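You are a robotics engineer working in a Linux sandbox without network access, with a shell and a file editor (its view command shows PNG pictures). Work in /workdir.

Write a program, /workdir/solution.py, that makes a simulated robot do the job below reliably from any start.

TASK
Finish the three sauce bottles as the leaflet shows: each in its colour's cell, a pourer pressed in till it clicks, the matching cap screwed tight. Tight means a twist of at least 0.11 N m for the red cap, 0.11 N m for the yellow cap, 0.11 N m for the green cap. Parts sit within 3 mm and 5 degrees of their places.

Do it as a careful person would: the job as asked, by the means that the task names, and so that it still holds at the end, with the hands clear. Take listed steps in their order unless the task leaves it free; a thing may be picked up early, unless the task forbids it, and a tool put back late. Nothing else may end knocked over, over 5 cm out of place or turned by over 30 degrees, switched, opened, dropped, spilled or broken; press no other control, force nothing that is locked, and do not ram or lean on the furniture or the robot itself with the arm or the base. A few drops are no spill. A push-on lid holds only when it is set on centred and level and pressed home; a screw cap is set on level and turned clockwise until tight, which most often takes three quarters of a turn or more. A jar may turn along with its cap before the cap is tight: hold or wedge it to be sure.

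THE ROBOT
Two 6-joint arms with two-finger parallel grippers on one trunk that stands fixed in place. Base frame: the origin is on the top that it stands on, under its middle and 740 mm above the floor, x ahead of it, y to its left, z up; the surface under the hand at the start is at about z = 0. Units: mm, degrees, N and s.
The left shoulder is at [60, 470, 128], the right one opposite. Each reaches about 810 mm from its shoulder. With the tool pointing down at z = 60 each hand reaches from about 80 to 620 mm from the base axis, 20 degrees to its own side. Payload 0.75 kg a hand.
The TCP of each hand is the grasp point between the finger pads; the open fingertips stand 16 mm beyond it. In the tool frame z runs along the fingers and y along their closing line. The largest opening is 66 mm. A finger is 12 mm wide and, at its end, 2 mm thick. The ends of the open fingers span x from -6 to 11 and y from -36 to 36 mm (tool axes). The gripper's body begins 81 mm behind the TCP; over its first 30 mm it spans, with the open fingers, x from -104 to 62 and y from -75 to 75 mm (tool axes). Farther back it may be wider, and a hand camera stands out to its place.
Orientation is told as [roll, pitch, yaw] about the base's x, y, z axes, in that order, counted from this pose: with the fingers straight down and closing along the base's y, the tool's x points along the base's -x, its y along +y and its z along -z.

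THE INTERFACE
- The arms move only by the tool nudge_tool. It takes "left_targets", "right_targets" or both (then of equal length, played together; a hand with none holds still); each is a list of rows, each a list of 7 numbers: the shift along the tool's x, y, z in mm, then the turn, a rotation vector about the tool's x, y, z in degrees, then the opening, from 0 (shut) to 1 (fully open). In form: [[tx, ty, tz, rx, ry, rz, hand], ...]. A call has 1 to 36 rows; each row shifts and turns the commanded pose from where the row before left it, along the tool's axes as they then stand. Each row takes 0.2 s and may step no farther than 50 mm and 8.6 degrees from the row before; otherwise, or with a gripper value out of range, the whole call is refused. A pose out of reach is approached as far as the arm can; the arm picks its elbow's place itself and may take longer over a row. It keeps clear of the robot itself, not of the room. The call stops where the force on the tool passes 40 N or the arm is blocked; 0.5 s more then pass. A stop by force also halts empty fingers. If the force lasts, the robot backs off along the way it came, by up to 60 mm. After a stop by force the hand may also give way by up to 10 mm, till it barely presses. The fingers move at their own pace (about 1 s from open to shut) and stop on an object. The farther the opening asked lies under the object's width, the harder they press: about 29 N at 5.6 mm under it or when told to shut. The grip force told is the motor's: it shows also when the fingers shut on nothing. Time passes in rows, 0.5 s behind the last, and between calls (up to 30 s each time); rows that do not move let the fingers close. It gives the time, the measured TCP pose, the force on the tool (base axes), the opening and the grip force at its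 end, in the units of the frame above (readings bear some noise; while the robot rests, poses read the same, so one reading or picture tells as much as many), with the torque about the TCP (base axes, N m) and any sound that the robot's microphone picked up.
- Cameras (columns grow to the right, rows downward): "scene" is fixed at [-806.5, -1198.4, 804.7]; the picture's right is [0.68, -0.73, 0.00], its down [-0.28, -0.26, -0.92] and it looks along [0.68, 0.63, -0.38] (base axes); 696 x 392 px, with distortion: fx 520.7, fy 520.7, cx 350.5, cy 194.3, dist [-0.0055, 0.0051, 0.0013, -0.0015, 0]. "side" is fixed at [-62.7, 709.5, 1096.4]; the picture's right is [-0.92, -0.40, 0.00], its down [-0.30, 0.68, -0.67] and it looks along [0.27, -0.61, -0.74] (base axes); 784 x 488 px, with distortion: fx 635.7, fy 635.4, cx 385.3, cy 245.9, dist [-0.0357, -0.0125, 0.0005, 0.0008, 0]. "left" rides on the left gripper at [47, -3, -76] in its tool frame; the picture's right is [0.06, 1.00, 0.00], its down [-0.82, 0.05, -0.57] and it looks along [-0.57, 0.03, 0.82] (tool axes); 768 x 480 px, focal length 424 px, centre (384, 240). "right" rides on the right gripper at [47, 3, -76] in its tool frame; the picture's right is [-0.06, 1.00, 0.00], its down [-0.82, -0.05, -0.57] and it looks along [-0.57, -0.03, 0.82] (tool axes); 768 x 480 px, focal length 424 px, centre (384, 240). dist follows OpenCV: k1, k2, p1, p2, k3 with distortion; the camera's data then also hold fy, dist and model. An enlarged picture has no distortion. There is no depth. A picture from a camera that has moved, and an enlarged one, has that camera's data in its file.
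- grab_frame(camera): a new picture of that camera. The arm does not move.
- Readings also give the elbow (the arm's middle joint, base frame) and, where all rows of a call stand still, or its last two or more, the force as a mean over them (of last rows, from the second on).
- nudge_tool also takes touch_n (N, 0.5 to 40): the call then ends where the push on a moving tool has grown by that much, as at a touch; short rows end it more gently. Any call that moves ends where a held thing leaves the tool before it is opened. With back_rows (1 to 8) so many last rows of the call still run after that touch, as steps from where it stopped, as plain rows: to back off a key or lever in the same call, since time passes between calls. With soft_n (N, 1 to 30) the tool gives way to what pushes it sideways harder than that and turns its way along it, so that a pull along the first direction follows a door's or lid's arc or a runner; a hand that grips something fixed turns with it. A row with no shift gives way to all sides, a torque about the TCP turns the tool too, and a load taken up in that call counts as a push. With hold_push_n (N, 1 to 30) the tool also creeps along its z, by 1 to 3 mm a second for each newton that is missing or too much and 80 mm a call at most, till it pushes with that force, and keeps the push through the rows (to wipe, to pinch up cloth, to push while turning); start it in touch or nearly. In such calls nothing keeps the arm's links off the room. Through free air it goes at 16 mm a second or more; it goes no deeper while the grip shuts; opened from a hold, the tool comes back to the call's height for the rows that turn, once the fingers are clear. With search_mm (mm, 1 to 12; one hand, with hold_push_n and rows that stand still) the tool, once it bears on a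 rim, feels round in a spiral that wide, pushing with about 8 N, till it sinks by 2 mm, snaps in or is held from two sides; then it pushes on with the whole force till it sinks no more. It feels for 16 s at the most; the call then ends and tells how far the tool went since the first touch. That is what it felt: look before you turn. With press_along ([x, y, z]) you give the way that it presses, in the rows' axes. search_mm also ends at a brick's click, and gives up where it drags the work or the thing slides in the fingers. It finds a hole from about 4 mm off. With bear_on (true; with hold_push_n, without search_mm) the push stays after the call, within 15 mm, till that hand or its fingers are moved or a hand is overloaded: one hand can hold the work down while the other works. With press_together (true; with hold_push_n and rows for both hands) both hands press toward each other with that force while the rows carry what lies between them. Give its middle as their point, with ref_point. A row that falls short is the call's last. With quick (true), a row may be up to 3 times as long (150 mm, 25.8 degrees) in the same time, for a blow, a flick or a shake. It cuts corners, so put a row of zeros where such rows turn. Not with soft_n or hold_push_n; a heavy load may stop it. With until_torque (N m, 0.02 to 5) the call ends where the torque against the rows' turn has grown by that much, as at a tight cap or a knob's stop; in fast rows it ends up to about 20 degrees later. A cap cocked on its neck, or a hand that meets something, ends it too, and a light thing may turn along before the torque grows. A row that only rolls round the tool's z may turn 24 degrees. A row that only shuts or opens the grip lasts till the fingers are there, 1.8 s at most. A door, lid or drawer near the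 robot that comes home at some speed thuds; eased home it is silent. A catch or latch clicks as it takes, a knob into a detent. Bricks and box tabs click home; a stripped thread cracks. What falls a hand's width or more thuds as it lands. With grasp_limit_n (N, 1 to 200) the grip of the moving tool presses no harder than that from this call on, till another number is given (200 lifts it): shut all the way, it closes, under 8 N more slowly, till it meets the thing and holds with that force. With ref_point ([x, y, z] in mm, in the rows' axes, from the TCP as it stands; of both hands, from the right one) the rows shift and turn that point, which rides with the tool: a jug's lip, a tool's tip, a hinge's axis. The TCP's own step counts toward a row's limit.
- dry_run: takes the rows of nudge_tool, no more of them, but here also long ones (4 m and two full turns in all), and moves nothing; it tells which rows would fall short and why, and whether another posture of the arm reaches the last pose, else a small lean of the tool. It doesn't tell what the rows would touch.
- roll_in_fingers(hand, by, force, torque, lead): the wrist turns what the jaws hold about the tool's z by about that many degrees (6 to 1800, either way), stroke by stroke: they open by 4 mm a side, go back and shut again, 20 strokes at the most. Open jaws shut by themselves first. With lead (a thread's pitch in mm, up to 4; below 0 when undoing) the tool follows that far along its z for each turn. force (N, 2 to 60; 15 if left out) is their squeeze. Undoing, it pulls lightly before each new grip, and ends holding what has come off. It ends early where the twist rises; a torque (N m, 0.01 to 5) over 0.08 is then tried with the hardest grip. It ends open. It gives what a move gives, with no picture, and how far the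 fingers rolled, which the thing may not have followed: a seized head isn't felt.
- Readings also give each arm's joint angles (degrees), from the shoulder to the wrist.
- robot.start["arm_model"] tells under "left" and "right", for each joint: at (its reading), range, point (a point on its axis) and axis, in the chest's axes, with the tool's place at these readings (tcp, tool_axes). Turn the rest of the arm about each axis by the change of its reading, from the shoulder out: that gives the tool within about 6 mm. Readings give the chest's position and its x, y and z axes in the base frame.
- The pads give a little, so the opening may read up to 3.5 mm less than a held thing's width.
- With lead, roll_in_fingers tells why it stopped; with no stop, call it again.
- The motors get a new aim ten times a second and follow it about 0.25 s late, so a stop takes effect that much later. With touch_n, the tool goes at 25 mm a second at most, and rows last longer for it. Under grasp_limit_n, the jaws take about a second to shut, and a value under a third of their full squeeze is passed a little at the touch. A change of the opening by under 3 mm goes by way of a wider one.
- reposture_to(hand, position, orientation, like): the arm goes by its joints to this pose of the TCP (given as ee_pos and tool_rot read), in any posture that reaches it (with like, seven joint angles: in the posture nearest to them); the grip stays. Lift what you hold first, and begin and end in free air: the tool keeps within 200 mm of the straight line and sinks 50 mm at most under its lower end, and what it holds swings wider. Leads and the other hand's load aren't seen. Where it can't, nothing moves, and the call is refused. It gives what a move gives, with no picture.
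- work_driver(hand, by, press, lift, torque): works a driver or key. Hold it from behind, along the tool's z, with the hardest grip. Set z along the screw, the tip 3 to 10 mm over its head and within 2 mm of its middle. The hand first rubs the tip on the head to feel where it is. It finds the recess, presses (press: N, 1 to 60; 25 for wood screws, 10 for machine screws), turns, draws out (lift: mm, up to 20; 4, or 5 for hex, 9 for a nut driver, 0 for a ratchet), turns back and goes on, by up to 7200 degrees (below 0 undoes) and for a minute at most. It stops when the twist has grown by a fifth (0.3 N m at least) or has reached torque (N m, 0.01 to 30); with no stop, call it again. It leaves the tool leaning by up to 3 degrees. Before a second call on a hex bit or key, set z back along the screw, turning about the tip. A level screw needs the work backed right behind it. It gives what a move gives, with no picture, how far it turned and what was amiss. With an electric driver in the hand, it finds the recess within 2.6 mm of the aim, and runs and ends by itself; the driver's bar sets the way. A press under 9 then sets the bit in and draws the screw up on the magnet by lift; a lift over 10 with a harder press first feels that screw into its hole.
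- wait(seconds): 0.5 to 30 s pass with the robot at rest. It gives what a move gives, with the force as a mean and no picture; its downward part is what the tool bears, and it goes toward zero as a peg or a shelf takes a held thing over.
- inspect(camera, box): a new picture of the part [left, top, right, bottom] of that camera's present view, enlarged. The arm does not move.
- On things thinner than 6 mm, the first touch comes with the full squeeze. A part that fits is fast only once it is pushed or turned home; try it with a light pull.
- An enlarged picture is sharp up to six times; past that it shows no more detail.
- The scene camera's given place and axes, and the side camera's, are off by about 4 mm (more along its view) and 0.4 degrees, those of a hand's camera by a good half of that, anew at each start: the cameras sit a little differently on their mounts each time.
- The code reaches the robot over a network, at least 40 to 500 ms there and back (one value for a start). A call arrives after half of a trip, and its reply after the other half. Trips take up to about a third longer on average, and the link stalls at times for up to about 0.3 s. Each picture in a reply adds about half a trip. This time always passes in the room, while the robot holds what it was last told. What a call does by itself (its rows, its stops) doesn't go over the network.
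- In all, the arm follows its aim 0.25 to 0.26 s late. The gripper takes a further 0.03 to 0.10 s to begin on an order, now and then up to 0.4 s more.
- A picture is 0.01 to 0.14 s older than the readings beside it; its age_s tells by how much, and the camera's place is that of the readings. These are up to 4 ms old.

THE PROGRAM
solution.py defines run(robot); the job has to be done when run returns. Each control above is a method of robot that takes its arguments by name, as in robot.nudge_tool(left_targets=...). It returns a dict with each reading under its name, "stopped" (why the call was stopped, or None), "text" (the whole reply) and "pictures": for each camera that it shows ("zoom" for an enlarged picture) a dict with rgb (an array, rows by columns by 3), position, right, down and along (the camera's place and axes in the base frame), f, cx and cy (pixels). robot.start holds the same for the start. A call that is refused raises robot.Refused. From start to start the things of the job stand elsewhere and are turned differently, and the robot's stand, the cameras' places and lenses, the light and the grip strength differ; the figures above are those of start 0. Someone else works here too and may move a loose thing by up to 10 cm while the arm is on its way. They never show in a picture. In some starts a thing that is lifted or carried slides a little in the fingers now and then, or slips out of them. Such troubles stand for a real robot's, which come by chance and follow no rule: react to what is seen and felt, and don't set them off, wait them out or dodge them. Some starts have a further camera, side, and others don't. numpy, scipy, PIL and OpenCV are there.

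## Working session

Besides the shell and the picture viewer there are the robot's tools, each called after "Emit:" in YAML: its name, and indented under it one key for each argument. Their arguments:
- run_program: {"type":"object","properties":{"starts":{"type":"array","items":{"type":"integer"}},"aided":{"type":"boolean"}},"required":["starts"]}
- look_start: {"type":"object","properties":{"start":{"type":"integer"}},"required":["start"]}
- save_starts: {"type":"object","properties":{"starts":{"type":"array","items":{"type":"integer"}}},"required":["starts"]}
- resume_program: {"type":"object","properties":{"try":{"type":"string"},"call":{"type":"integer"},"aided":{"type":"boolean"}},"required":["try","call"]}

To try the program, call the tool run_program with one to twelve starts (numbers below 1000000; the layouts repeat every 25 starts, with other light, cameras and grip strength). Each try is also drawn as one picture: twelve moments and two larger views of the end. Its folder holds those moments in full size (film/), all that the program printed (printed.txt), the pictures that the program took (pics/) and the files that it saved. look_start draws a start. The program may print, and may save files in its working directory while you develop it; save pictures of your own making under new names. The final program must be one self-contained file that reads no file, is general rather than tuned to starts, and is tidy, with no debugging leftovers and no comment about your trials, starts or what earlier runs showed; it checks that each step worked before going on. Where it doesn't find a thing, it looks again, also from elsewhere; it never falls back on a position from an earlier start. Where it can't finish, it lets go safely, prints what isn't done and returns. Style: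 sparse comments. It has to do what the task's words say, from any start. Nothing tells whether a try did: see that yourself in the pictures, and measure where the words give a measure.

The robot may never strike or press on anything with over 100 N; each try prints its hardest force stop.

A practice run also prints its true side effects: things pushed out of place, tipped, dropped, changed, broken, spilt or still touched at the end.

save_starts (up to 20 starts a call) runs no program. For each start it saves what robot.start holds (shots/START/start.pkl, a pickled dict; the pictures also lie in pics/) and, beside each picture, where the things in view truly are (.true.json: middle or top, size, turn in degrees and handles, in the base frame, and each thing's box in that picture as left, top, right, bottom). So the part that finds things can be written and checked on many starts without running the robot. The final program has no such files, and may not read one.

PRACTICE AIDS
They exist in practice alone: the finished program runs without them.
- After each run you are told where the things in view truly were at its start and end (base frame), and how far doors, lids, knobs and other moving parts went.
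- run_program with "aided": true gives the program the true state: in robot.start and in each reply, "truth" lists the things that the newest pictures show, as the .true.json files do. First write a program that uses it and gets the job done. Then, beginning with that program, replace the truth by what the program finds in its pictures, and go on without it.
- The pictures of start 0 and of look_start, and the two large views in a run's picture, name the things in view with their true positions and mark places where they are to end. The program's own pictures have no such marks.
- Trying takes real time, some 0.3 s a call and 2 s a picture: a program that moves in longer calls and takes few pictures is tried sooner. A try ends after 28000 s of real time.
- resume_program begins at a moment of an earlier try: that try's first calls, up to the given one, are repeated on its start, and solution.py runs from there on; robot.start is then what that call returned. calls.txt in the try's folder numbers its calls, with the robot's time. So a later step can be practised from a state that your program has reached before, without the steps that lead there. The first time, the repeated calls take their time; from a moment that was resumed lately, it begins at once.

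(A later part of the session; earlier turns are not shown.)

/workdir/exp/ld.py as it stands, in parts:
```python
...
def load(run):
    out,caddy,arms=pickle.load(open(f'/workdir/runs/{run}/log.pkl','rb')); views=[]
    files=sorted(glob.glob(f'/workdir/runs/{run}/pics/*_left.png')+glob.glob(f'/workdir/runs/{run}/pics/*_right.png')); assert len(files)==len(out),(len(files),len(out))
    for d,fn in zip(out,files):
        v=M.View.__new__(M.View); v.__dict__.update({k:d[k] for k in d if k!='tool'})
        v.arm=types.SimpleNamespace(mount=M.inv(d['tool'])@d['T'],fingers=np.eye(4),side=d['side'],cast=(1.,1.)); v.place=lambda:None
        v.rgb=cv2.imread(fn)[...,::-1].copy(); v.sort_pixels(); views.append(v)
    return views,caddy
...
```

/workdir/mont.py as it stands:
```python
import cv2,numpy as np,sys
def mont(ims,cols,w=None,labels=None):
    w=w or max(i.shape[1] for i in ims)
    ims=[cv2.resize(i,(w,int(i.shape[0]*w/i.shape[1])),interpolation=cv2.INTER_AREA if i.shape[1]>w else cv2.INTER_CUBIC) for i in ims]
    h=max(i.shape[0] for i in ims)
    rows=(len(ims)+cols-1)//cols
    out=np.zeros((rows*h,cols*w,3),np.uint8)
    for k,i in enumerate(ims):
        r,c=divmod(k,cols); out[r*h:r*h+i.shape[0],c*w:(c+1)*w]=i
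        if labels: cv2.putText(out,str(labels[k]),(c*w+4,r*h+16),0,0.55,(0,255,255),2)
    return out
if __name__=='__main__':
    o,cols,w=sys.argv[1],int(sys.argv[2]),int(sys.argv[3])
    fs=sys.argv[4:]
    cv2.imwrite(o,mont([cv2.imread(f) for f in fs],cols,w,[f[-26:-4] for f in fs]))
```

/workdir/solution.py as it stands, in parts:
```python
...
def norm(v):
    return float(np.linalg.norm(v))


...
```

View /workdir/runs/031_start113/film.png

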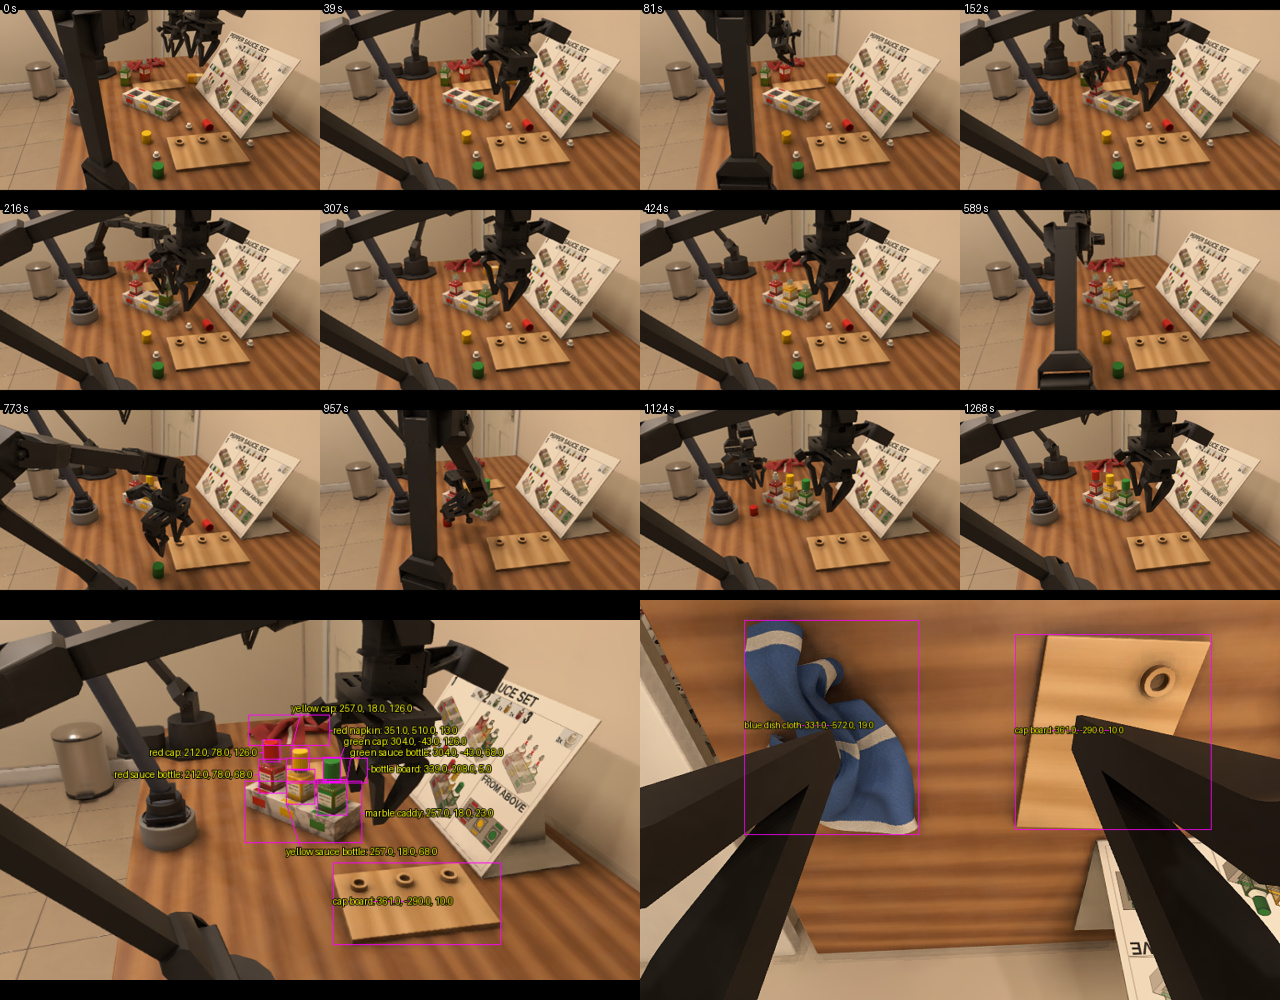

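```bash
cd /workdir && cat src/i_rig.py
```

```text
# ---------------------------------------------------------------- looking about

SURVEY, HOLLOW = [(330, 430), (210, 170), (420, 170)], .15
# How a held part may have moved in the fingers: aside, down and in pitch.
SLIPS = [(0, slide, 0) for slide in (0, 3, 6, 10)]
BOTTLE_SLIPS = SLIPS + [(0, slide, 0) for slide in (15, 20, 25, -4)] + [
    (aside, slide, pitch) for slide in (0, 3, 6, 10, -4) for aside, pitch in ((3, 0), (-3, 0), (0, 7), (0, -7))]


def levelled(T):
    """Takes a pose that is all but upright to be so."""
    return pose(T[:3, 3], swing(T[:3, 2], UP) @ T[:3, :3]) if angle(T[:3, 2], UP) < 4.5 else T


def flipped(T, shape):
    return T @ about(shape.middle, rx(180))


def refit(views, part, T):
    """The best fit about a pose, whichever way up the part may be."""
    shape, guesses = part.shape, [T, flipped(T, part.shape)]
    if shape is not BOTTLE:
        guesses += [pose(apply(T, shape.middle) - R @ shape.middle, R) for R in resting_ways(shape)]
    return best_fit(views, part, guesses, (8, 5, 3, 2, 1, 1))


def hollowness(view, T):
    """How much darker than its rim the foot of a cap is; None if it doesn't show."""
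    rim, inside = apply(T, ring(13.6, 0)), apply(T, lathe((3, 0), (6, 0), (9, 0)))
    if unit(view.T[:3, 3] - T[:3, 3]) @ T[:3, 2] > -.35 or (view.labels_at(rim) == HIDDEN).mean() > .2:
        return None
    rim, inside = [sample(view.rgb, view.project(P)[None])[0].max(1) + 10. for P in (rim, inside)]
    return float(np.log(np.median(rim) / np.percentile(inside, 30)))


class Rig:
    """Both arms, and what their cameras show."""

    def __init__(self, robot):
        self.robot, self.room, self.surveys, self.part = robot, Room(), 0, None
        self.arms = [Arm(side, self, robot.start) for side in ('left', 'right')]
        self.calibration, self.parked = Calibration(self.arms), []

    def call(self, name, **arguments):
        reply = getattr(self.robot, name)(**arguments)
        for arm in self.arms:
            arm.read(reply)
        sounds = re.findall('snap|click|pop', ' '.join(re.findall('heard:.*', reply['text'])))
        if sounds and self.part and self.part.shape is POURER:
            self.part.fast = sounds[-1] != 'pop'
        return reply

    def move(self, arm, q, **options):
        for step in (40, 20, 12):
            vias = None if q is None else self.room.route(arm, q)
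            if vias is None:
                raise Trouble('no clear way')
            if not arm.swing_to(vias, step, rest=1, **options)['stopped']:
                return
            arm.line(shifted(arm.tool, UP * 40))
        raise Trouble('stopped on the way')

    def park(self, arm):
        if arm not in self.parked:
            self.move(arm, arm.joints_for(pose([230, -430 * arm.sign, 280], DOWN)), grip=FULL_OPEN)
            self.parked.append(arm)

    def go(self, arm, q, **options):
        """Takes an arm to joint angles, with the other one out of the way."""
        self.park(self.arms[arm is self.arms[0]])
        self.parked = [other for other in self.parked if other is not arm]
        self.move(arm, q, **options)

    def look(self, arm):
        view = arm.look()
        if arm.held:
            self.watch_hold(arm, view)
        self.watch_caddy(view)
        return view

    def watch_hold(self, arm, view):
        """Measures how the part sits in the fingers, and hides it in the picture."""
        part, tool, hold, best = arm.held, view.tool, arm.hold, .3
        plumb = swing(UP, unit(-tool[2, :3] * [1, 0, 1]))
        axes, clear = np.kron(np.eye(2), tool[:3, :3] @ plumb), part.shape is BOTTLE
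        for aside, slide, pitch in BOTTLE_SLIPS if clear else SLIPS:
            slipped = any((aside, slide, pitch))
            play = 1 if slipped else .5
            spread = .8 if aside else .3, .4, play, .4, .15 if clear and not pitch else play, .6
            fit = fit_part([view], part, tool @ pose(plumb @ (aside, 0, slide), ry(pitch)) @ hold, axes * spread,
                           (3, 2, 1.5, 1, 1)[1 - slipped:], .5, swell=.5 if clear else 1.5)
            merit = fit['share'] - .04 * bool(slide) - .16 * bool(aside or pitch) if fit else 0
            if merit > best:
                best, arm.hold = merit, inv(tool) @ fit['T']
        for points, _ in part.shape.pieces:
            view.hide(cv2.convexHull(view.project(apply(tool @ arm.hold, points)).astype(np.float32)))

    def watch_caddy(self, view):
        """Notes where the picture shows the caddy, and learns the arm's errors from it."""
        found, calibration = spot_caddy(view), self.calibration
        fit = calibration.places and fit_caddy(view, inv(calibration.caddy) @ view.T, (12, 8, 4, 2, 2))
        if found and (not fit or found['count'] > fit['count'] + 10):
            fit = found
        if fit and fit['whole']:
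            surprise = calibration.weigh(view, fit)[0] if calibration.places else None
            if surprise is None or surprise > 40 and calibration.weigh(view, fit, anywhere=True)[0] < 20:
                calibration.new_place(on_table(view.T @ inv(fit['camera'])))
                calibration.add(view, fit)
            elif surprise < 40 and not view.arm.held:
                calibration.add(view, fit)
            self.room.caddy = calibration.caddy
            view.place()
        if fit and fit['fair']:
            surprise, camera = calibration.weigh(view, fit)
            view.over_caddy = camera if surprise < 40 else None

    def caddy_in(self, view):
        """The caddy's pose as it is seen from a view."""
        return self.room.caddy if view.over_caddy is None else view.T @ inv(view.over_caddy)

    def visit(self, arm, point, distance, merit, floor):
        """Takes a picture of a point from the clear posture of most merit; None if there is none."""
        for scale in (1, 1.3, 1.7):
            options = sorted(outlooks(arm, point, distance * scale), key=lambda option: -merit(*option))
            for q, _ in options:
                if (arm.tool_at(q)[2, 3] > floor and self.room.clearance(arm, [q])[0] > 30
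                        and self.room.route(arm, q) is not None):
                    self.go(arm, q, grip=None if arm.held else FULL_OPEN)
                    return self.look(arm)
        return None

    def vantage(self, arm, view, tool, points):
        """Joint angles level with a pose, from which points show past the fingers and what they hold in view."""
        def merit(q):
            T = arm.tool_at(q)
            return (view.labels_at(points, T @ inv(view.tool) @ view.T) != HIDDEN).mean() - .002 * norm(gap(T, tool))

        qs = [arm.reach(shifted(tool, d), 15) for d in grid(*[range(-96, 97, 12)] * 2, [0])]
        qs = sorted((q for q in qs if q is not None), key=merit, reverse=True)
        return next((q for q in qs if self.room.clearance(arm, [q])[0] > 12), None)

    def inspect(self, arm, point, distance, count, floor=0):
        """Pictures of a point from different sides."""
        views = []

        def merit(q, sight):
            apart = min([45] + [angle(sight, point - view.T[:3, 3]) for view in views])
            return apart - .15 * travel(q, arm.q) - max(angle(sight, -UP) - 28, 0)

        for _ in range(count):
            views += filter(None, [self.visit(arm, point, distance, merit, floor)])
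        for view in views:
            view.place()
        return views

    def calibrate(self, arm):
        """Looks at the caddy from the postures that tell most about an arm's errors."""
        tried = []

        def merit(q, _):
            apart = min([25] + [travel(q, other) for other in tried])
            return self.calibration.gain(arm, q) - .02 * travel(q, arm.q) + .3 * apart

        while len(tried) < 4 or len(tried) < 11 and sum(s[0] is arm for s in self.calibration.sightings) < 7:
            self.visit(arm, self.room.caddy[:3, 3] + UP * CADDY_TOP, (300, 250)[len(tried) % 2], merit, 170)
            tried.append(arm.q)

    def survey(self):
        """Looks over the whole table, each time from other places, and finds all that is loose on it."""
        room, views, offset = self.room, [], rz(140 * self.surveys)[:, 0] * 50 * bool(self.surveys)
        for arm in sorted(self.arms, key=lambda arm: abs(arm.tool[1, 3]), reverse=True):
            own = [view for x, y in SURVEY for view in self.inspect(arm, offset + (x, -arm.sign * y, 0), 400, 3, 170)]
            if not self.surveys and len(own) > 3:
                arm.fingers, arm.cast = find_fingers(own), find_cast(own)
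                for view in own:
                    view.sort_pixels()
            views += own
        self.surveys += 1
        if room.caddy is None:
            raise Trouble('the caddy was not found')
        for arm in sorted(self.arms, key=lambda arm: arm in self.parked):
            if sum(s[0] is arm for s in self.calibration.sightings) < 7 or room.seen is None:
                self.calibrate(arm)
        for view in views:
            view.place()
        map_table(room, views)
        search, loose = Search(room, views, TABLE_LOW, TABLE_HIGH), [part for part in room.parts if part.seat is None]
        for part in loose:
            part.loose = None
        for part in loose:
            part.loose = search.find(part)
        pourers = sorted((part for part in loose if part.shape is POURER and part.T is not None),
                         key=lambda part: (room.caddy @ part.home)[1, 3])
        for part, T in zip(pourers, sorted((part.T for part in pourers), key=lambda T: T[1, 3])):
            part.loose = T
        map_cloths(room, views)

    def find_seat(self, arm, part):
        """Looks for a part at its place and measures how it sits there; tells whether it is there."""
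        shape, home = part.shape, part.home
        views = self.inspect(arm, apply(self.room.caddy @ home, UP * shape.height * .8), 170 + shape.height / 3, 3, 165)
        if not views:
            raise Trouble('its place cannot be seen')
        caddy = self.caddy_in(views[-1])
        if shape is CAP:
            fits = [fit_part(views, part, caddy @ shifted(home, UP * up), (2, 2, 4, 3, 3, 5), (5, 3, 2, 1, 1))
                    for up in (0, 6, 12)]
        else:
            fits = [find_top(views, shape, caddy @ home, np.arange(-1.5, 12, .5))]
        fit = max(filter(None, fits), key=lambda fit: fit['share'], default=dict(share=0))
        if fit['share'] < {BOTTLE: .62, POURER: .85, CAP: .45}[shape]:
            return False
        if shape is BOTTLE and not right_colour(views, part, fit['T']):
            return False
        part.seat = inv(caddy) @ fit['T']
        return True

    def find_again(self, part):
        """Looks for a part at its place if it was lost near there, about where it was lost, and then everywhere."""
        if part.lost_at is not None:
            near = np.clip(part.lost_at * [1, 1, 0], [150, -500, 0], [520, 500, 0])
            arm = self.arms[int(near[1] < 0)]
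            if norm((self.room.caddy @ part.home)[:2, 3] - near[:2]) < 100 and self.find_seat(arm, part):
                return
            views = self.inspect(arm, near, 340, 4, 150)
            part.loose = Search(self.room, views, near[:2] - 170, near[:2] + 170).find(part)
        if part.loose is None:
            self.survey()
        if part.loose is None:
            raise Trouble('not found')

    def examine(self, arm, part):
        """Measures a loose part from close by; gives the pictures."""
        shape, before = part.shape, part.centre
        views = self.inspect(arm, before + UP * 8, 160 + .7 * shape.height, 3, 100 + before[2])
        fit = refit(views, part, part.T)
        if fit and norm(apply(fit['T'], shape.middle) - before) > 4:
            fit = refit(views, part, fit['T'])
        if not fit or fit['share'] < shape.sure * (.7 if norm(apply(fit['T'], shape.middle) - before) < 4 else 1):
            part.lose(before)
            raise Trouble('it is not where it was')
        part.loose = fit['T']
        if shape is CAP:
            part.loose = self.open_end_first(arm, part, views)
        return views

    def open_end_first(self, arm, part, views):
        """A cap's pose, with its foot at the open end."""
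        ends = [part.T, flipped(part.T, CAP)]
        for _ in range(3):
            shown = [[h for h in (hollowness(view, T) for view in views) if h is not None] for T in ends]
            if any(shown):
                foot, top = [np.mean(values) if values else HOLLOW for values in shown]
                return ends[int(top > foot)]
            views += filter(None, [self.visit(arm, part.centre, 190, lambda q, sight: abs(sight @ part.T[:3, 2]), 80)])
        raise Trouble('its open end does not show')
```

```bash
cd /workdir && cmp solution.py v/final_031.py && echo "final build in place"
```

```text
final build in place
```

Emit:
run_program:
  starts: [124,300,301,302,303,304,305,306,307,308,309,310]

```text
start 124: the program ran to its end; ended at 1087 s after 498 calls; force stops 1, the hardest at 40 N; side effects: none; picture: runs/033_start124/film.png
truly, at the start (base frame, mm): marble caddy middle [320.0, -74.0, 23.0], turned 101.0 degrees; red sauce bottle middle [253.0, 138.0, 56.0], turned -91.0 degrees; yellow sauce bottle middle [182.0, 58.0, 56.0], turned 69.0 degrees; green sauce bottle middle [417.0, 58.0, 21.0], turned -124.0 degrees; white pourer middle [392.0, -273.0, 22.0], turned -151.0 degrees; red cap middle [468.0, -275.0, 18.0], turned -9.0 degrees; white pourer middle [463.0, -339.0, 12.0], turned 117.0 degrees; yellow cap middle [211.0, -45.0, 18.0], turned -22.0 degrees; white pourer middle [492.0, -383.0, 12.0], turned 133.0 degrees; green cap middle [194.0, -226.0, 18.0], turned -101.0 degrees; bottle board middle [332.0, 207.0, 5.0], turned -95.0 degrees; pepper sauce leaflet middle [588.0, 4.0, 133.0], turned -90.0 degrees; cap board middle [340.0, -290.0, 10.0], turned -90.0 degrees; blue dish cloth middle [331.0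, -572.0, 19.0]
truly, at the end (base frame, mm): marble caddy middle [320.0, -74.0, 23.0], turned 101.0 degrees; red sauce bottle middle [334.0, -148.0, 68.0], turned -80.0 degrees; yellow sauce bottle middle [320.0, -74.0, 68.0], turned 99.0 degrees; green sauce bottle middle [306.0, 1.0, 68.0], turned 9.0 degrees; white pourer middle [306.0, 1.0, 127.0], turned -115.0 degrees; red cap middle [334.0, -148.0, 126.0], turned 21.0 degrees; white pourer middle [320.0, -74.0, 127.0], turned 174.0 degrees; yellow cap middle [320.0, -74.0, 126.0], turned 14.0 degrees; white pourer middle [334.0, -148.0, 127.0], turned -177.0 degrees; green cap middle [306.0, 1.0, 126.0], turned 78.0 degrees; red napkin middle [351.0, 510.0, 13.0]; blue dish cloth middle [331.0, -572.0, 19.0]; cap board middle [340.0, -290.0, 10.0], turned -90.0 degrees; bottle board middle [332.0, 207.0, 5.0], turned -95.0 degrees
All three bottles are finished.

start 300: the program ran to its end; ended at 1361 s after 599 calls; force stops 0; side effects: none; picture: runs/033_start300/film.png
truly, at the start (base frame, mm): marble caddy middle [340.0, 35.0, 23.0], turned -179.0 degrees; red sauce bottle middle [374.0, 193.0, 66.0], turned 134.0 degrees; yellow sauce bottle middle [513.0, 222.0, 56.0], turned 130.0 degrees; green sauce bottle middle [192.0, 73.0, 21.0], turned -118.0 degrees; white pourer middle [175.0, -244.0, 12.0], turned -118.0 degrees; red cap middle [203.0, -117.0, 18.0], turned 59.0 degrees; white pourer middle [452.0, -410.0, 9.0], turned 175.0 degrees; yellow cap middle [380.0, -322.0, 28.0], turned -70.0 degrees; white pourer middle [400.0, -39.0, 12.0], turned 168.0 degrees; green cap middle [314.0, -196.0, 22.0], turned -114.0 degrees; cap board middle [340.0, -290.0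, 10.0], turned -90.0 degrees; bottle board middle [322.0, 208.0, 5.0], turned -89.0 degrees; pepper sauce leaflet middle [612.0, -36.0, 133.0], turned -91.0 degrees; blue dish cloth middle [331.0, -572.0, 19.0]
truly, at the end (base frame, mm): marble caddy middle [340.0, 35.0, 23.0], turned -179.0 degrees; red sauce bottle middle [416.0, 36.0, 68.0], turned -1.0 degrees; yellow sauce bottle middle [341.0, 35.0, 68.0], turned -89.0 degrees; green sauce bottle middle [264.0, 34.0, 68.0], turned -1.0 degrees; white pourer middle [341.0, 35.0, 127.0], turned -118.0 degrees; red cap middle [416.0, 36.0, 126.0], turned 138.0 degrees; white pourer middle [264.0, 34.0, 127.0], turned 20.0 degrees; yellow cap middle [341.0, 35.0, 126.0], turned -53.0 degrees; white pourer middle [416.0, 36.0, 127.0], turned 159.0 degrees; green cap middle [264.0, 34.0, 126.0], turned 165.0 degrees; red napkin middle [351.0, 509.0, 13.0]; blue dish cloth middle [331.0, -572.0, 19.0]; cap board middle [340.0, -290.0, 10.0], turned -90.0 degrees; bottle board middle [322.0, 208.0, 5.0], turned -89.0 degrees
All three bottles are finished.

start 301: the program ran to its end; ended at 1177 s after 605 calls; force stops 0; side effects: none; picture: runs/033_start301/film.png
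truly, at the start (base frame, mm): marble caddy middle [262.0, 136.0, 23.0], turned 178.0 degrees; red sauce bottle middle [430.0, 74.0, 56.0], turned -117.0 degrees; yellow sauce bottle middle [340.0, 38.0, 56.0], turned -148.0 degrees; green sauce bottle middle [232.0, 263.0, 56.0], turned 141.0 degrees; white pourer middle [426.0, -237.0, 11.0], turned 149.0 degrees; red cap middle [327.0, -241.0, 18.0], turned -123.0 degrees; white pourer middle [306.0, -47.0, 12.0], turned -29.0 degrees; yellow cap middle [214.0, -152.0, 18.0], turned 92.0 degrees; white pourer middle [392.0, -263.0, 12.0], turned -179.0 degrees; green cap middle [362.0, -25.0, 15.0], turned 7.0 degrees; cap board middle [339.0, -137.0, 10.0], turned -89.0 degrees; blue dish cloth middle [331.0, -422.0, 19.0]; pepper sauce leaflet middle [587.0, 120.0, 133.0], turned -86.0 degrees
truly, at the end (base frame, mm): marble caddy middle [262.0, 135.0, 23.0], turned 178.0 degrees; red sauce bottle middle [338.0, 133.0, 68.0], turned 178.0 degrees; yellow sauce bottle middle [262.0, 135.0, 68.0], turned -94.0 degrees; green sauce bottle middle [186.0, 138.0, 68.0], turned 88.0 degrees; white pourer middle [262.0, 135.0, 127.0], turned -86.0 degrees; red cap middle [338.0, 133.0, 126.0], turned 83.0 degrees; white pourer middle [186.0, 138.0, 127.0], turned -5.0 degrees; yellow cap middle [262.0, 135.0, 126.0], turned 7.0 degrees; white pourer middle [338.0, 133.0, 127.0], turned -93.0 degrees; green cap middle [186.0, 138.0, 126.0], turned -85.0 degrees; blue dish cloth middle [331.0, -422.0, 19.0]; bottle board middle [431.0, 420.0, 5.0], turned -90.0 degrees; cap board middle [339.0, -137.0, 10.0], turned -89.0 degrees
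All three bottles are finished.

start 302: the program ran to its end; ended at 1188 s after 537 calls; force stops 0; side effects: none; picture: runs/033_start302/film.png
truly, at the start (base frame, mm): marble caddy middle [226.0, -96.0, 23.0], turned -102.0 degrees; red sauce bottle middle [239.0, 146.0, 66.0], turned 61.0 degrees; yellow sauce bottle middle [395.0, 89.0, 66.0], turned -40.0 degrees; green sauce bottle middle [405.0, -2.0, 56.0], turned -22.0 degrees; white pourer middle [198.0, -298.0, 12.0], turned -111.0 degrees; red cap middle [385.0, -290.0, 18.0], turned 86.0 degrees; white pourer middle [190.0, -385.0, 12.0], turned -55.0 degrees; yellow cap middle [268.0, -269.0, 15.0], turned 173.0 degrees; white pourer middle [426.0, -459.0, 22.0], turned 13.0 degrees; green cap middle [418.0, -138.0, 18.0], turned -50.0 degrees; red napkin middle [351.0, 410.0, 13.0]; cap board middle [340.0, -390.0, 10.0], turned -90.0 degrees; blue dish cloth middle [331.0, -672.0, 19.0]; bottle board middle [321.0, 121.0, 5.0], turned -88.0 degrees
truly, at the end (base frame, mm): marble caddy middle [226.0, -96.0, 23.0], turned -102.0 degrees; red sauce bottle middle [242.0, -22.0, 68.0], turned -13.0 degrees; yellow sauce bottle middle [226.0, -96.0, 68.0], turned -12.0 degrees; green sauce bottle middle [210.0, -170.0, 68.0], turned -14.0 degrees; white pourer middle [242.0, -22.0, 127.0], turned -81.0 degrees; red cap middle [242.0, -22.0, 126.0], turned -126.0 degrees; white pourer middle [226.0, -96.0, 127.0], turned -23.0 degrees; yellow cap middle [226.0, -96.0, 126.0], turned 66.0 degrees; white pourer middle [210.0, -170.0, 127.0], turned 70.0 degrees; green cap middle [210.0, -170.0, 126.0], turned 115.0 degrees; red napkin middle [351.0, 410.0, 13.0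]; cap board middle [340.0, -390.0, 10.0], turned -90.0 degrees; blue dish cloth middle [331.0, -672.0, 19.0]; bottle board middle [321.0, 121.0, 5.0], turned -88.0 degrees
truly, parts that move: white praline box right lid wing turns from 90 (shut) to 0 (open) degrees: 0 at the start, 0 to 0 on the way, 0 at the end; white praline box back wall turns from 90 (shut) to 0 (open) degrees: -0 at the start, -0 to -0 on the way, -0 at the end; white praline box lid turns from 90 (shut) to 0 (open) degrees: 0 at the start, 0 to 0 on the way, 0 at the end
All three bottles are finished.

start 303: the program ran to its end; ended at 1157 s after 602 calls; force stops 0; side effects: none; picture: runs/033_start303/film.png
truly, at the start (base frame, mm): marble caddy middle [330.0, 0.0, 23.0], turned -90.0 degrees; red sauce bottle middle [228.0, -36.0, 56.0], turned 21.0 degrees; yellow sauce bottle middle [408.0, 305.0, 56.0], turned -17.0 degrees; green sauce bottle middle [188.0, 345.0, 21.0], turned 32.0 degrees; white pourer middle [222.0, -327.0, 12.0], turned 165.0 degrees; red cap middle [301.0, -271.0, 28.0], turned -142.0 degrees; white pourer middle [167.0, -65.0, 12.0], turned -161.0 degrees; yellow cap middle [159.0, -176.0, 18.0], turned -161.0 degrees; white pourer middle [312.0, -385.0, 9.0], turned -134.0 degrees; green cap middle [198.0, -255.0, 18.0], turned -6.0 degrees; cap board middle [342.0, -277.0, 10.0], turned -89.0 degrees; bottle board middle [340.0, 210.0, 5.0], turned -90.0 degrees; pepper sauce leaflet middle [593.0, -60.0, 133.0], turned -89.0 degrees; blue dish cloth middle [331.0, -572.0, 19.0]
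truly, at the end (base frame, mm): marble caddy middle [330.0, 0.0, 23.0], turned -90.0 degrees; red sauce bottle middle [330.0, 76.0, 68.0], turned -1.0 degrees; yellow sauce bottle middle [330.0, 0.0, 68.0], turned -92.0 degrees; green sauce bottle middle [331.0, -77.0, 68.0], turned -1.0 degrees; white pourer middle [330.0, 0.0, 127.0], turned -45.0 degrees; red cap middle [330.0, 76.0, 126.0], turned 124.0 degrees; white pourer middle [330.0, 76.0, 127.0], turned -147.0 degrees; yellow cap middle [330.0, 0.0, 126.0], turned -58.0 degrees; white pourer middle [331.0, -77.0, 127.0], turned -2.0 degrees; green cap middle [331.0, -77.0, 126.0], turned 173.0 degrees; red napkin middle [351.0, 509.0, 13.0]; blue dish cloth middle [331.0, -572.0, 19.0]; cap board middle [342.0, -277.0, 10.0], turned -89.0 degrees; bottle board middle [340.0, 210.0, 5.0], turned -90.0 degrees
pourer of the red cell: it is not before the fingers
pourer of the red cell: it is not where it was
All three bottles are finished.

start 304: the program ran to its end; ended at 1087 s after 471 calls; force stops 0; side effects: none; picture: runs/033_start304/film.png
truly, at the start (base frame, mm): marble caddy middle [261.0, -10.0, 23.0], turned -159.0 degrees; red sauce bottle middle [347.0, 141.0, 56.0], turned -119.0 degrees; yellow sauce bottle middle [249.0, 340.0, 66.0], turned -62.0 degrees; green sauce bottle middle [158.0, 241.0, 56.0], turned -30.0 degrees; white pourer middle [441.0, 22.0, 12.0], turned 136.0 degrees; red cap middle [382.0, -323.0, 18.0], turned -7.0 degrees; white pourer middle [427.0, 116.0, 12.0], turned -168.0 degrees; yellow cap middle [239.0, -286.0, 18.0], turned -90.0 degrees; white pourer middle [283.0, -142.0, 22.0], turned 72.0 degrees; green cap middle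 [515.0, -191.0, 18.0], turned 139.0 degrees; bottle board middle [339.0, 304.0, 5.0], turned -91.0 degrees; cap board middle [340.0, -190.0, 10.0], turned -90.0 degrees; pepper sauce leaflet middle [594.0, 84.0, 133.0], turned -85.0 degrees
truly, at the end (base frame, mm): marble caddy middle [262.0, -9.0, 23.0], turned -160.0 degrees; red sauce bottle middle [333.0, 18.0, 68.0], turned -161.0 degrees; yellow sauce bottle middle [262.0, -9.0, 68.0], turned 18.0 degrees; green sauce bottle middle [191.0, -36.0, 68.0], turned -70.0 degrees; white pourer middle [262.0, -9.0, 127.0], turned 91.0 degrees; red cap middle [333.0, 18.0, 126.0], turned -177.0 degrees; white pourer middle [333.0, 18.0, 127.0], turned -177.0 degrees; yellow cap middle [262.0, -9.0, 126.0], turned 55.0 degrees; white pourer middle [191.0, -36.0, 127.0], turned 112.0 degrees; green cap middle [191.0, -36.0, 126.0], turned -70.0 degrees; blue dish cloth middle [331.0, -472.0, 19.0]; bottle board middle [339.0, 304.0, 5.0], turned -91.0 degrees; red napkin middle [351.0, 610.0, 13.0]; cap board middle [340.0, -191.0, 10.0], turned -90.0 degrees
All three bottles are finished.

start 305: the program ran to its end; ended at 1093 s after 519 calls; force stops 0; side effects: none; picture: runs/033_start305/film.png
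truly, at the start (base frame, mm): marble caddy middle [276.0, -102.0, 23.0], turned 177.0 degrees; red sauce bottle middle [278.0, 258.0, 66.0], turned 162.0 degrees; yellow sauce bottle middle [385.0, 390.0, 21.0], turned -129.0 degrees; green sauce bottle middle [433.0, -34.0, 56.0], turned -177.0 degrees; white pourer middle [325.0, -21.0, 12.0], turned 116.0 degrees; red cap middle [350.0, -279.0, 28.0], turned -58.0 degrees; white pourer middle [182.0, -224.0, 12.0], turned 161.0 degrees; yellow cap middle [212.0, 12.0, 18.0], turned 107.0 degrees; white pourer middle [200.0, -304.0, 12.0], turned 26.0 degrees; green cap middle [506.0, -307.0, 18.0], turned 13.0 degrees; cap board middle [350.0, -259.0, 10.0], turned -95.0 degrees; bottle board middle [340.0, 260.0, 5.0], turned -90.0 degrees; pepper sauce leaflet middle [597.0, -13.0, 133.0], turned -94.0 degrees; blue dish cloth middle [331.0, -522.0, 19.0]
truly, at the end (base frame, mm): marble caddy middle [276.0, -101.0, 23.0], turned 177.0 degrees; red sauce bottle middle [352.0, -106.0, 68.0], turned -3.0 degrees; yellow sauce bottle middle [276.0, -102.0, 68.0], turned 176.0 degrees; green sauce bottle middle [200.0, -98.0, 68.0], turned -95.0 degrees; white pourer middle [200.0, -98.0, 127.0], turned 129.0 degrees; red cap middle [352.0, -106.0, 126.0], turned 113.0 degrees; white pourer middle [276.0, -102.0, 127.0], turned 163.0 degrees; yellow cap middle [276.0, -102.0, 126.0], turned -108.0 degrees; white pourer middle [352.0, -106.0, 127.0], turned 22.0 degrees; green cap middle [200.0, -98.0, 126.0], turned 137.0 degrees; blue dish cloth middle [331.0, -522.0, 19.0]; red napkin middle [351.0, 559.0, 13.0]; bottle board middle [340.0, 260.0, 5.0], turned -90.0 degrees; cap board middle [350.0,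 -259.0, 10.0], turned -95.0 degrees
All three bottles are finished.

start 306: the program ran to its end; ended at 1172 s after 534 calls; force stops 0; side effects: none; picture: runs/033_start306/film.png
truly, at the start (base frame, mm): marble caddy middle [310.0, 120.0, 23.0], turned -90.0 degrees; red sauce bottle middle [355.0, 512.0, 28.0], turned 178.0 degrees; yellow sauce bottle middle [400.0, 197.0, 56.0], turned 35.0 degrees; green sauce bottle middle [178.0, 192.0, 56.0], turned -21.0 degrees; white pourer middle [180.0, -147.0, 12.0], turned -42.0 degrees; red cap middle [274.0, -212.0, 28.0], turned -48.0 degrees; white pourer middle [422.0, -234.0, 12.0], turned 121.0 degrees; yellow cap middle [417.0, 125.0, 18.0], turned -47.0 degrees; white pourer middle [183.0, 14.0, 12.0], turned -125.0 degrees; green cap middle [332.0, -36.0, 18.0], turned 142.0 degrees; cap board middle [340.0, -140.0, 10.0], turned -90.0 degrees; pepper sauce leaflet middle [595.0, 135.0, 133.0], turned -91.0 degrees; bottle board middle [323.0, 370.0, 5.0], turned -91.0 degrees; blue dish cloth middle [331.0, -422.0, 19.0]
truly, at the end (base frame, mm): marble caddy middle [310.0, 120.0, 23.0], turned -90.0 degrees; red sauce bottle middle [310.0, 195.0, 68.0], turned 88.0 degrees; yellow sauce bottle middle [310.0, 120.0, 68.0], turned -1.0 degrees; green sauce bottle middle [310.0, 44.0, 68.0], turned 0.0 degrees; white pourer middle [310.0, 120.0, 127.0], turned -26.0 degrees; red cap middle [310.0, 195.0, 126.0], turned 164.0 degrees; yellow cap middle [310.0, 120.0, 126.0], turned 88.0 degrees; white pourer middle [310.0, 195.0, 127.0], turned -103.0 degrees; green cap middle [310.0, 44.0, 126.0], turned 161.0 degrees; blue dish cloth middle [331.0, -422.0, 19.0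]; bottle board middle [323.0, 370.0, 5.0], turned -91.0 degrees; red napkin middle [351.0, 659.0, 13.0]; cap board middle [340.0, -140.0, 10.0], turned -90.0 degrees
pourer of the green cell: it is not before the fingers
pourer of the green cell: it is not where it was
All three bottles are finished.

start 307: the program ran to its end; ended at 1295 s after 550 calls; force stops 0; side effects: none; picture: runs/033_start307/film.png
truly, at the start (base frame, mm): marble caddy middle [310.0, -80.0, 23.0], turned -90.0 degrees; red sauce bottle middle [417.0, 51.0, 21.0], turned -4.0 degrees; yellow sauce bottle middle [269.0, 171.0, 66.0], turned 13.0 degrees; green sauce bottle middle [364.0, 310.0, 21.0], turned 144.0 degrees; white pourer middle [380.0, -310.0, 22.0], turned -39.0 degrees; red cap middle [175.0, -281.0, 18.0], turned -107.0 degrees; white pourer middle [216.0, -55.0, 12.0], turned 49.0 degrees; yellow cap middle [313.0, -450.0, 18.0], turned -166.0 degrees; white pourer middle [381.0, -59.0, 12.0], turned 167.0 degrees; green cap middle [436.0, -223.0, 15.0], turned -2.0 degrees; bottle board middle [338.0, 178.0, 5.0], turned -90.0 degrees; cap board middle [354.0, -329.0, 10.0], turned -92.0 degrees; pepper sauce leaflet middle [592.0, -39.0, 133.0], turned -89.0 degrees; red napkin middle [351.0, 459.0, 13.0]
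truly, at the end (base frame, mm): marble caddy middle [310.0, -80.0, 23.0], turned -90.0 degrees; red sauce bottle middle [310.0, -3.0, 68.0], turned 0.0 degrees; yellow sauce bottle middle [310.0, -80.0, 68.0], turned -1.0 degrees; green sauce bottle middle [310.0, -156.0, 68.0], turned -91.0 degrees; white pourer middle [310.0, -156.0, 127.0], turned 39.0 degrees; red cap middle [310.0, -3.0, 126.0], turned 35.0 degrees; white pourer middle [310.0, -3.0, 127.0], turned 43.0 degrees; yellow cap middle [310.0, -80.0, 126.0], turned 41.0 degrees; white pourer middle [310.0, -80.0, 127.0], turned 56.0 degrees; green cap middle [310.0, -156.0, 126.0], turned 22.0 degrees; red napkin middle [351.0, 459.0, 13.0]; cap board middle [354.0, -329.0, 10.0], turned -92.0 degrees; blue dish cloth middle [331.0, -622.0, 19.0]; bottle board middle [338.0, 178.0, 5.0], turned -90.0 degrees
All three bottles are finished.

start 308: the program ran to its end; ended at 1170 s after 556 calls; force stops 0; side effects: none; picture: runs/033_start308/film.png
truly, at the start (base frame, mm): marble caddy middle [306.0, 36.0, 23.0], turned -178.0 degrees; red sauce bottle middle [329.0, 182.0, 56.0], turned 137.0 degrees; yellow sauce bottle middle [216.0, 139.0, 56.0], turned -173.0 degrees; green sauce bottle middle [390.0, 292.0, 21.0], turned -169.0 degrees; white pourer middle [385.0, -43.0, 12.0], turned -80.0 degrees; red cap middle [285.0, -107.0, 28.0], turned 99.0 degrees; white pourer middle [173.0, -58.0, 12.0], turned 4.0 degrees; yellow cap middle [397.0, -268.0, 18.0], turned -65.0 degrees; white pourer middle [293.0, -223.0, 22.0], turned 146.0 degrees; green cap middle [403.0, 127.0, 18.0], turned 122.0 degrees; cap board middle [318.0, -153.0, 10.0], turned -89.0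 degrees; pepper sauce leaflet middle [587.0, 96.0, 133.0], turned -89.0 degrees; blue dish cloth middle [331.0, -422.0, 19.0]
truly, at the end (base frame, mm): marble caddy middle [307.0, 36.0, 23.0], turned -178.0 degrees; red sauce bottle middle [383.0, 39.0, 68.0], turned 90.0 degrees; yellow sauce bottle middle [307.0, 36.0, 68.0], turned -90.0 degrees; green sauce bottle middle [231.0, 34.0, 68.0], turned 91.0 degrees; white pourer middle [383.0, 39.0, 127.0], turned -75.0 degrees; red cap middle [383.0, 39.0, 126.0], turned -134.0 degrees; white pourer middle [307.0, 36.0, 127.0], turned 20.0 degrees; yellow cap middle [307.0, 36.0, 126.0], turned 128.0 degrees; white pourer middle [231.0, 34.0, 127.0], turned 46.0 degrees; green cap middle [231.0, 34.0, 126.0], turned -96.0 degrees; blue dish cloth middle [331.0, -422.0, 19.0]; bottle board middle [400.0, 421.0, 5.0], turned -81.0 degrees; red napkin middle [351.0, 659.0, 13.0]; cap board middle [318.0, -153.0, 10.0], turned -89.0 degrees
cap of the red cell: it is not before the fingers
cap of the red cell: it is not where it was
All three bottles are finished.

start 309: the program ran to its end; ended at 1048 s after 529 calls; force stops 0; side effects: none; picture: runs/033_start309/film.png
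truly, at the start (base frame, mm): marble caddy middle [253.0, 11.0, 23.0], turned -102.0 degrees; red sauce bottle middle [410.0, 145.0, 56.0], turned -114.0 degrees; yellow sauce bottle middle [541.0, 317.0, 21.0], turned 132.0 degrees; green sauce bottle middle [312.0, 382.0, 28.0], turned -179.0 degrees; white pourer middle [384.0, -138.0, 12.0], turned -125.0 degrees; red cap middle [191.0, -204.0, 18.0], turned -114.0 degrees; white pourer middle [399.0, -51.0, 12.0], turned 74.0 degrees; yellow cap middle [425.0, -273.0, 28.0], turned 83.0 degrees; white pourer middle [449.0, 4.0, 12.0], turned -85.0 degrees; green cap middle [237.0, -145.0, 18.0], turned 170.0 degrees; cap board middle [340.0, -240.0, 10.0], turned -90.0 degrees; bottle board middle [340.0, 260.0, 5.0], turned -90.0 degrees; pepper sauce leaflet middle [600.0, 3.0, 133.0], turned -93.0 degrees
truly, at the end (base frame, mm): marble caddy middle [253.0, 11.0, 23.0], turned -102.0 degrees; red sauce bottle middle [269.0, 86.0, 68.0], turned 167.0 degrees; yellow sauce bottle middle [253.0, 11.0, 68.0], turned -104.0 degrees; green sauce bottle middle [237.0, -63.0, 68.0], turned -104.0 degrees; white pourer middle [237.0, -63.0, 127.0], turned -134.0 degrees; red cap middle [269.0, 86.0, 126.0], turned 109.0 degrees; white pourer middle [253.0, 11.0, 127.0], turned 83.0 degrees; yellow cap middle [253.0, 11.0, 126.0], turned -99.0 degrees; white pourer middle [269.0, 86.0, 127.0], turned -106.0 degrees; green cap middle [237.0, -63.0, 126.0], turned -104.0 degrees; blue dish cloth middle [331.0, -522.0, 19.0]; red napkin middle [351.0, 560.0, 13.0]; bottle board middle [340.0, 260.0, 5.0], turned -90.0 degrees; cap board middle [340.0, -240.0, 10.0], turned -90.0 degrees
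bottle of the yellow cell: the fingers did not get round it
All three bottles are finished.

start 310: the program ran to its end; ended at 1226 s after 559 calls; force stops 0; side effects: none; picture: runs/033_start310/film.png
truly, at the start (base frame, mm): marble caddy middle [386.0, 24.0, 23.0], turned 91.0 degrees; red sauce bottle middle [196.0, 125.0, 56.0], turned 82.0 degrees; yellow sauce bottle middle [342.0, 243.0, 66.0], turned -18.0 degrees; green sauce bottle middle [516.0, 288.0, 56.0], turned 79.0 degrees; white pourer middle [408.0, -267.0, 22.0], turned -1.0 degrees; red cap middle [291.0, -366.0, 18.0], turned -34.0 degrees; white pourer middle [395.0, -218.0, 22.0], turned 65.0 degrees; yellow cap middle [184.0, -225.0, 18.0], turned -55.0 degrees; white pourer middle [262.0, -22.0, 12.0], turned 2.0 degrees; green cap middle [438.0, -135.0, 18.0], turned -27.0 degrees; cap board middle [340.0, -240.0, 10.0], turned -90.0 degrees; bottle board middle [340.0, 260.0, 5.0], turned -90.0 degrees; pepper sauce leaflet middle [613.0, 4.0, 133.0], turned -89.0 degrees; blue dish cloth middle [331.0, -522.0, 19.0]
truly, at the end (base frame, mm): marble caddy middle [386.0, 24.0, 23.0], turned 90.0 degrees; red sauce bottle middle [387.0, -52.0, 68.0], turned 88.0 degrees; yellow sauce bottle middle [387.0, 24.0, 68.0], turned -91.0 degrees; green sauce bottle middle [385.0, 100.0, 68.0], turned 0.0 degrees; white pourer middle [387.0, -52.0, 127.0], turned -18.0 degrees; red cap middle [387.0, -52.0, 126.0], turned 148.0 degrees; white pourer middle [387.0, 24.0, 127.0], turned 95.0 degrees; yellow cap middle [387.0, 24.0, 126.0], turned 11.0 degrees; white pourer middle [385.0, 100.0, 127.0], turned 22.0 degrees; green cap middle [385.0, 100.0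, 126.0], turned -78.0 degrees; blue dish cloth middle [331.0, -522.0, 19.0]; red napkin middle [351.0, 559.0, 13.0]; bottle board middle [340.0, 260.0, 5.0], turned -90.0 degrees; cap board middle [340.0, -240.0, 10.0], turned -90.0 degrees
cap of the yellow cell: it is not before the fingers
cap of the yellow cell: it is not where it was
All three bottles are finished.
```

```bash
cd /workdir && python3 - <<'E'
import json,glob,numpy as np,cv2
from mont import mont
ims=[];lab=[]
for s,P in ((306,(310,120,130)),):
    rows=[]
    for f in sorted(glob.glob(f'runs/033_start{s}/pics/*.json')):
        if 'scene' in f or 'side' in f: continue
        d=json.load(open(f))
        v=np.array([d['right'],d['down'],d['along']])@(np.array(P)-d['position'])
        if v[2]<20: continue
        u=d['f']*v[:2]/v[2]+[d['cx'],d['cy']]
        if np.linalg.norm(v)<230 and 60<u[0]<700 and 60<u[1]<420: rows.append((f,u,np.linalg.norm(v)))
    for f,u,dist in rows[-27:]:
        im=cv2.copyMakeBorder(cv2.imread(f[:-5]+'.png'),200,200,200,200,0); h=int(np.clip(424*45/dist,50,150))
        x,y=(u+200).astype(int)
        ims.append(im[y-h:y+h,x-h:x+h]); lab.append(f.split('/')[-1][:-5])
cv2.imwrite('v/yellow306.png',mont(ims,9,170,lab))
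E
cmp solution.py v/final_031.py && cmp solution.py runs/033_start310/solution.py && echo "same as tried"; head -20 solution.py; echo ...; grep -nE "open\(|pickle|truth|imwrite|imread|np\.(load|save)|_p\(|time\.|os\." solution.py; echo "prints:"; grep -n "print(" solution.py; echo "comments:"; grep -n "#" solution.py; python3 -m pyflakes solution.py 2>&1 | head; grep -c . runs/03[13]_start*/printed.txt | grep -v ":1$"
```

```text
same as tried
"""Finishes three sauce bottles: bottles into the caddy, pourers pressed in, caps screwed tight."""
import collections
import functools
import itertools
import re

import cv2
import numpy as np
from scipy import ndimage
from scipy.spatial.transform import Rotation

RAD = np.pi / 180
UP = np.array([0., 0., 1.])
DOWN = np.diag([-1., 1., -1.])
WOOD, RED, YELLOW, GREEN, PALE, DARK, BLUE, HIDDEN = range(8)
COLOURS = {RED: 'red', YELLOW: 'yellow', GREEN: 'green'}


class Trouble(Exception):
    """A step did not go as it should."""
...
prints:
2048:            print(f'{what}: {trouble}')
2083:        print('Not done: ' + ', '.join(left) if left else 'All three bottles are finished.')
comments:
23:# ---------------------------------------------------------------- geometry
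137:# ---------------------------------------------------------------- pictures
189:# One finger as the hand camera sees it; y counts outward from its pad.
332:# ---------------------------------------------------------------- the caddy
424:# ---------------------------------------------------------------- the arms
429:# Spread of an arm's errors: joint zeros, tool offset, base offset, sag of shoulder, elbow and wrist.
753:# ---------------------------------------------------------------- the parts
940:# On a bottle's rim and round the hole in a pourer: radii of bright circles, of dark ones, and the least contrast.
957:# ---------------------------------------------------------------- the room
968:# Balls (x, y, z, radius) that cover the rail, the two cameras and the wrist.
1094:# ---------------------------------------------------------------- finding things
1185:# Spots on a bottle's faces: four on the white field, six on the colour.
1290:# ---------------------------------------------------------------- planning
1513:# ---------------------------------------------------------------- looking about
1516:# How a held part may have moved in the fingers: aside, down and in pitch.
1771:# ---------------------------------------------------------------- the job
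1798:        if 4 < norm(miss) < 12 and miss @ way < 4 or shape is POURER and miss[2] > 1.5:  # not down on its flange
1864:        if place is None and shape is BOTTLE:  # glare can wash out the caddy's marks from right above
2014:        if part.strained and part.seat[2, 3] < part.shape.level + 1.2:  # a click between two calls is not heard
python3.13: No module named pyflakes
runs/031_start113/printed.txt:4
runs/031_start116/printed.txt:3
runs/031_start118/printed.txt:3
runs/031_start119/printed.txt:3
runs/031_start122/printed.txt:2
runs/033_start303/printed.txt:3
runs/033_start306/printed.txt:3
runs/033_start308/printed.txt:3
runs/033_start309/printed.txt:2
runs/033_start310/printed.txt:3
```

View /workdir/v/yellow306.png

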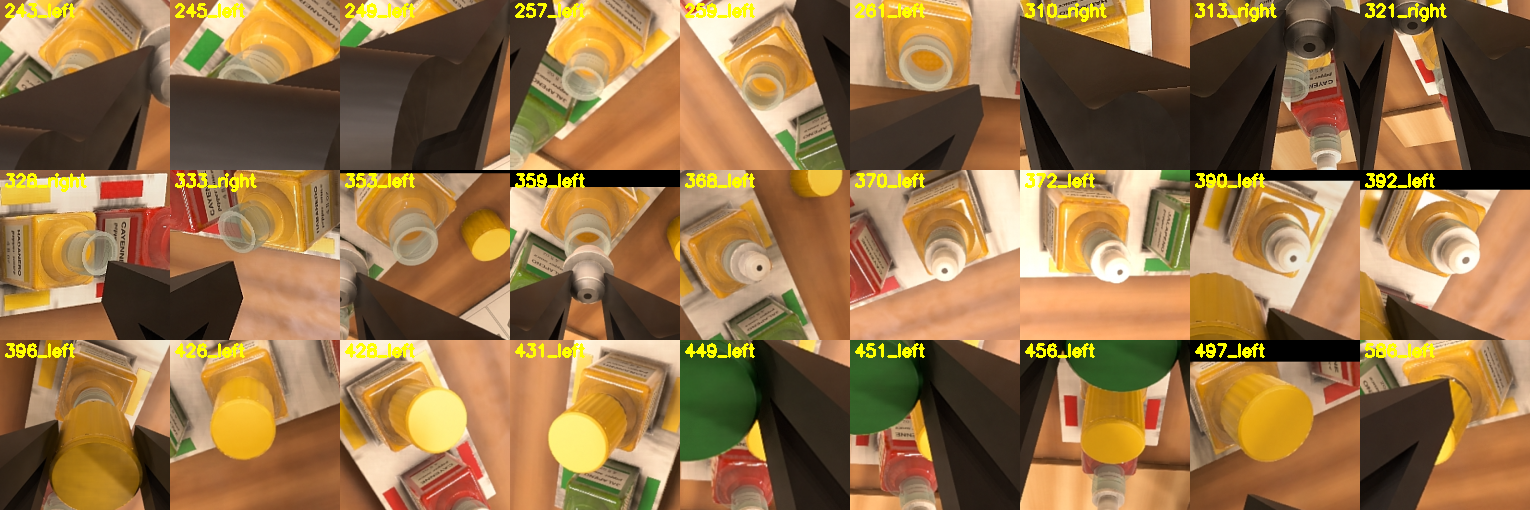

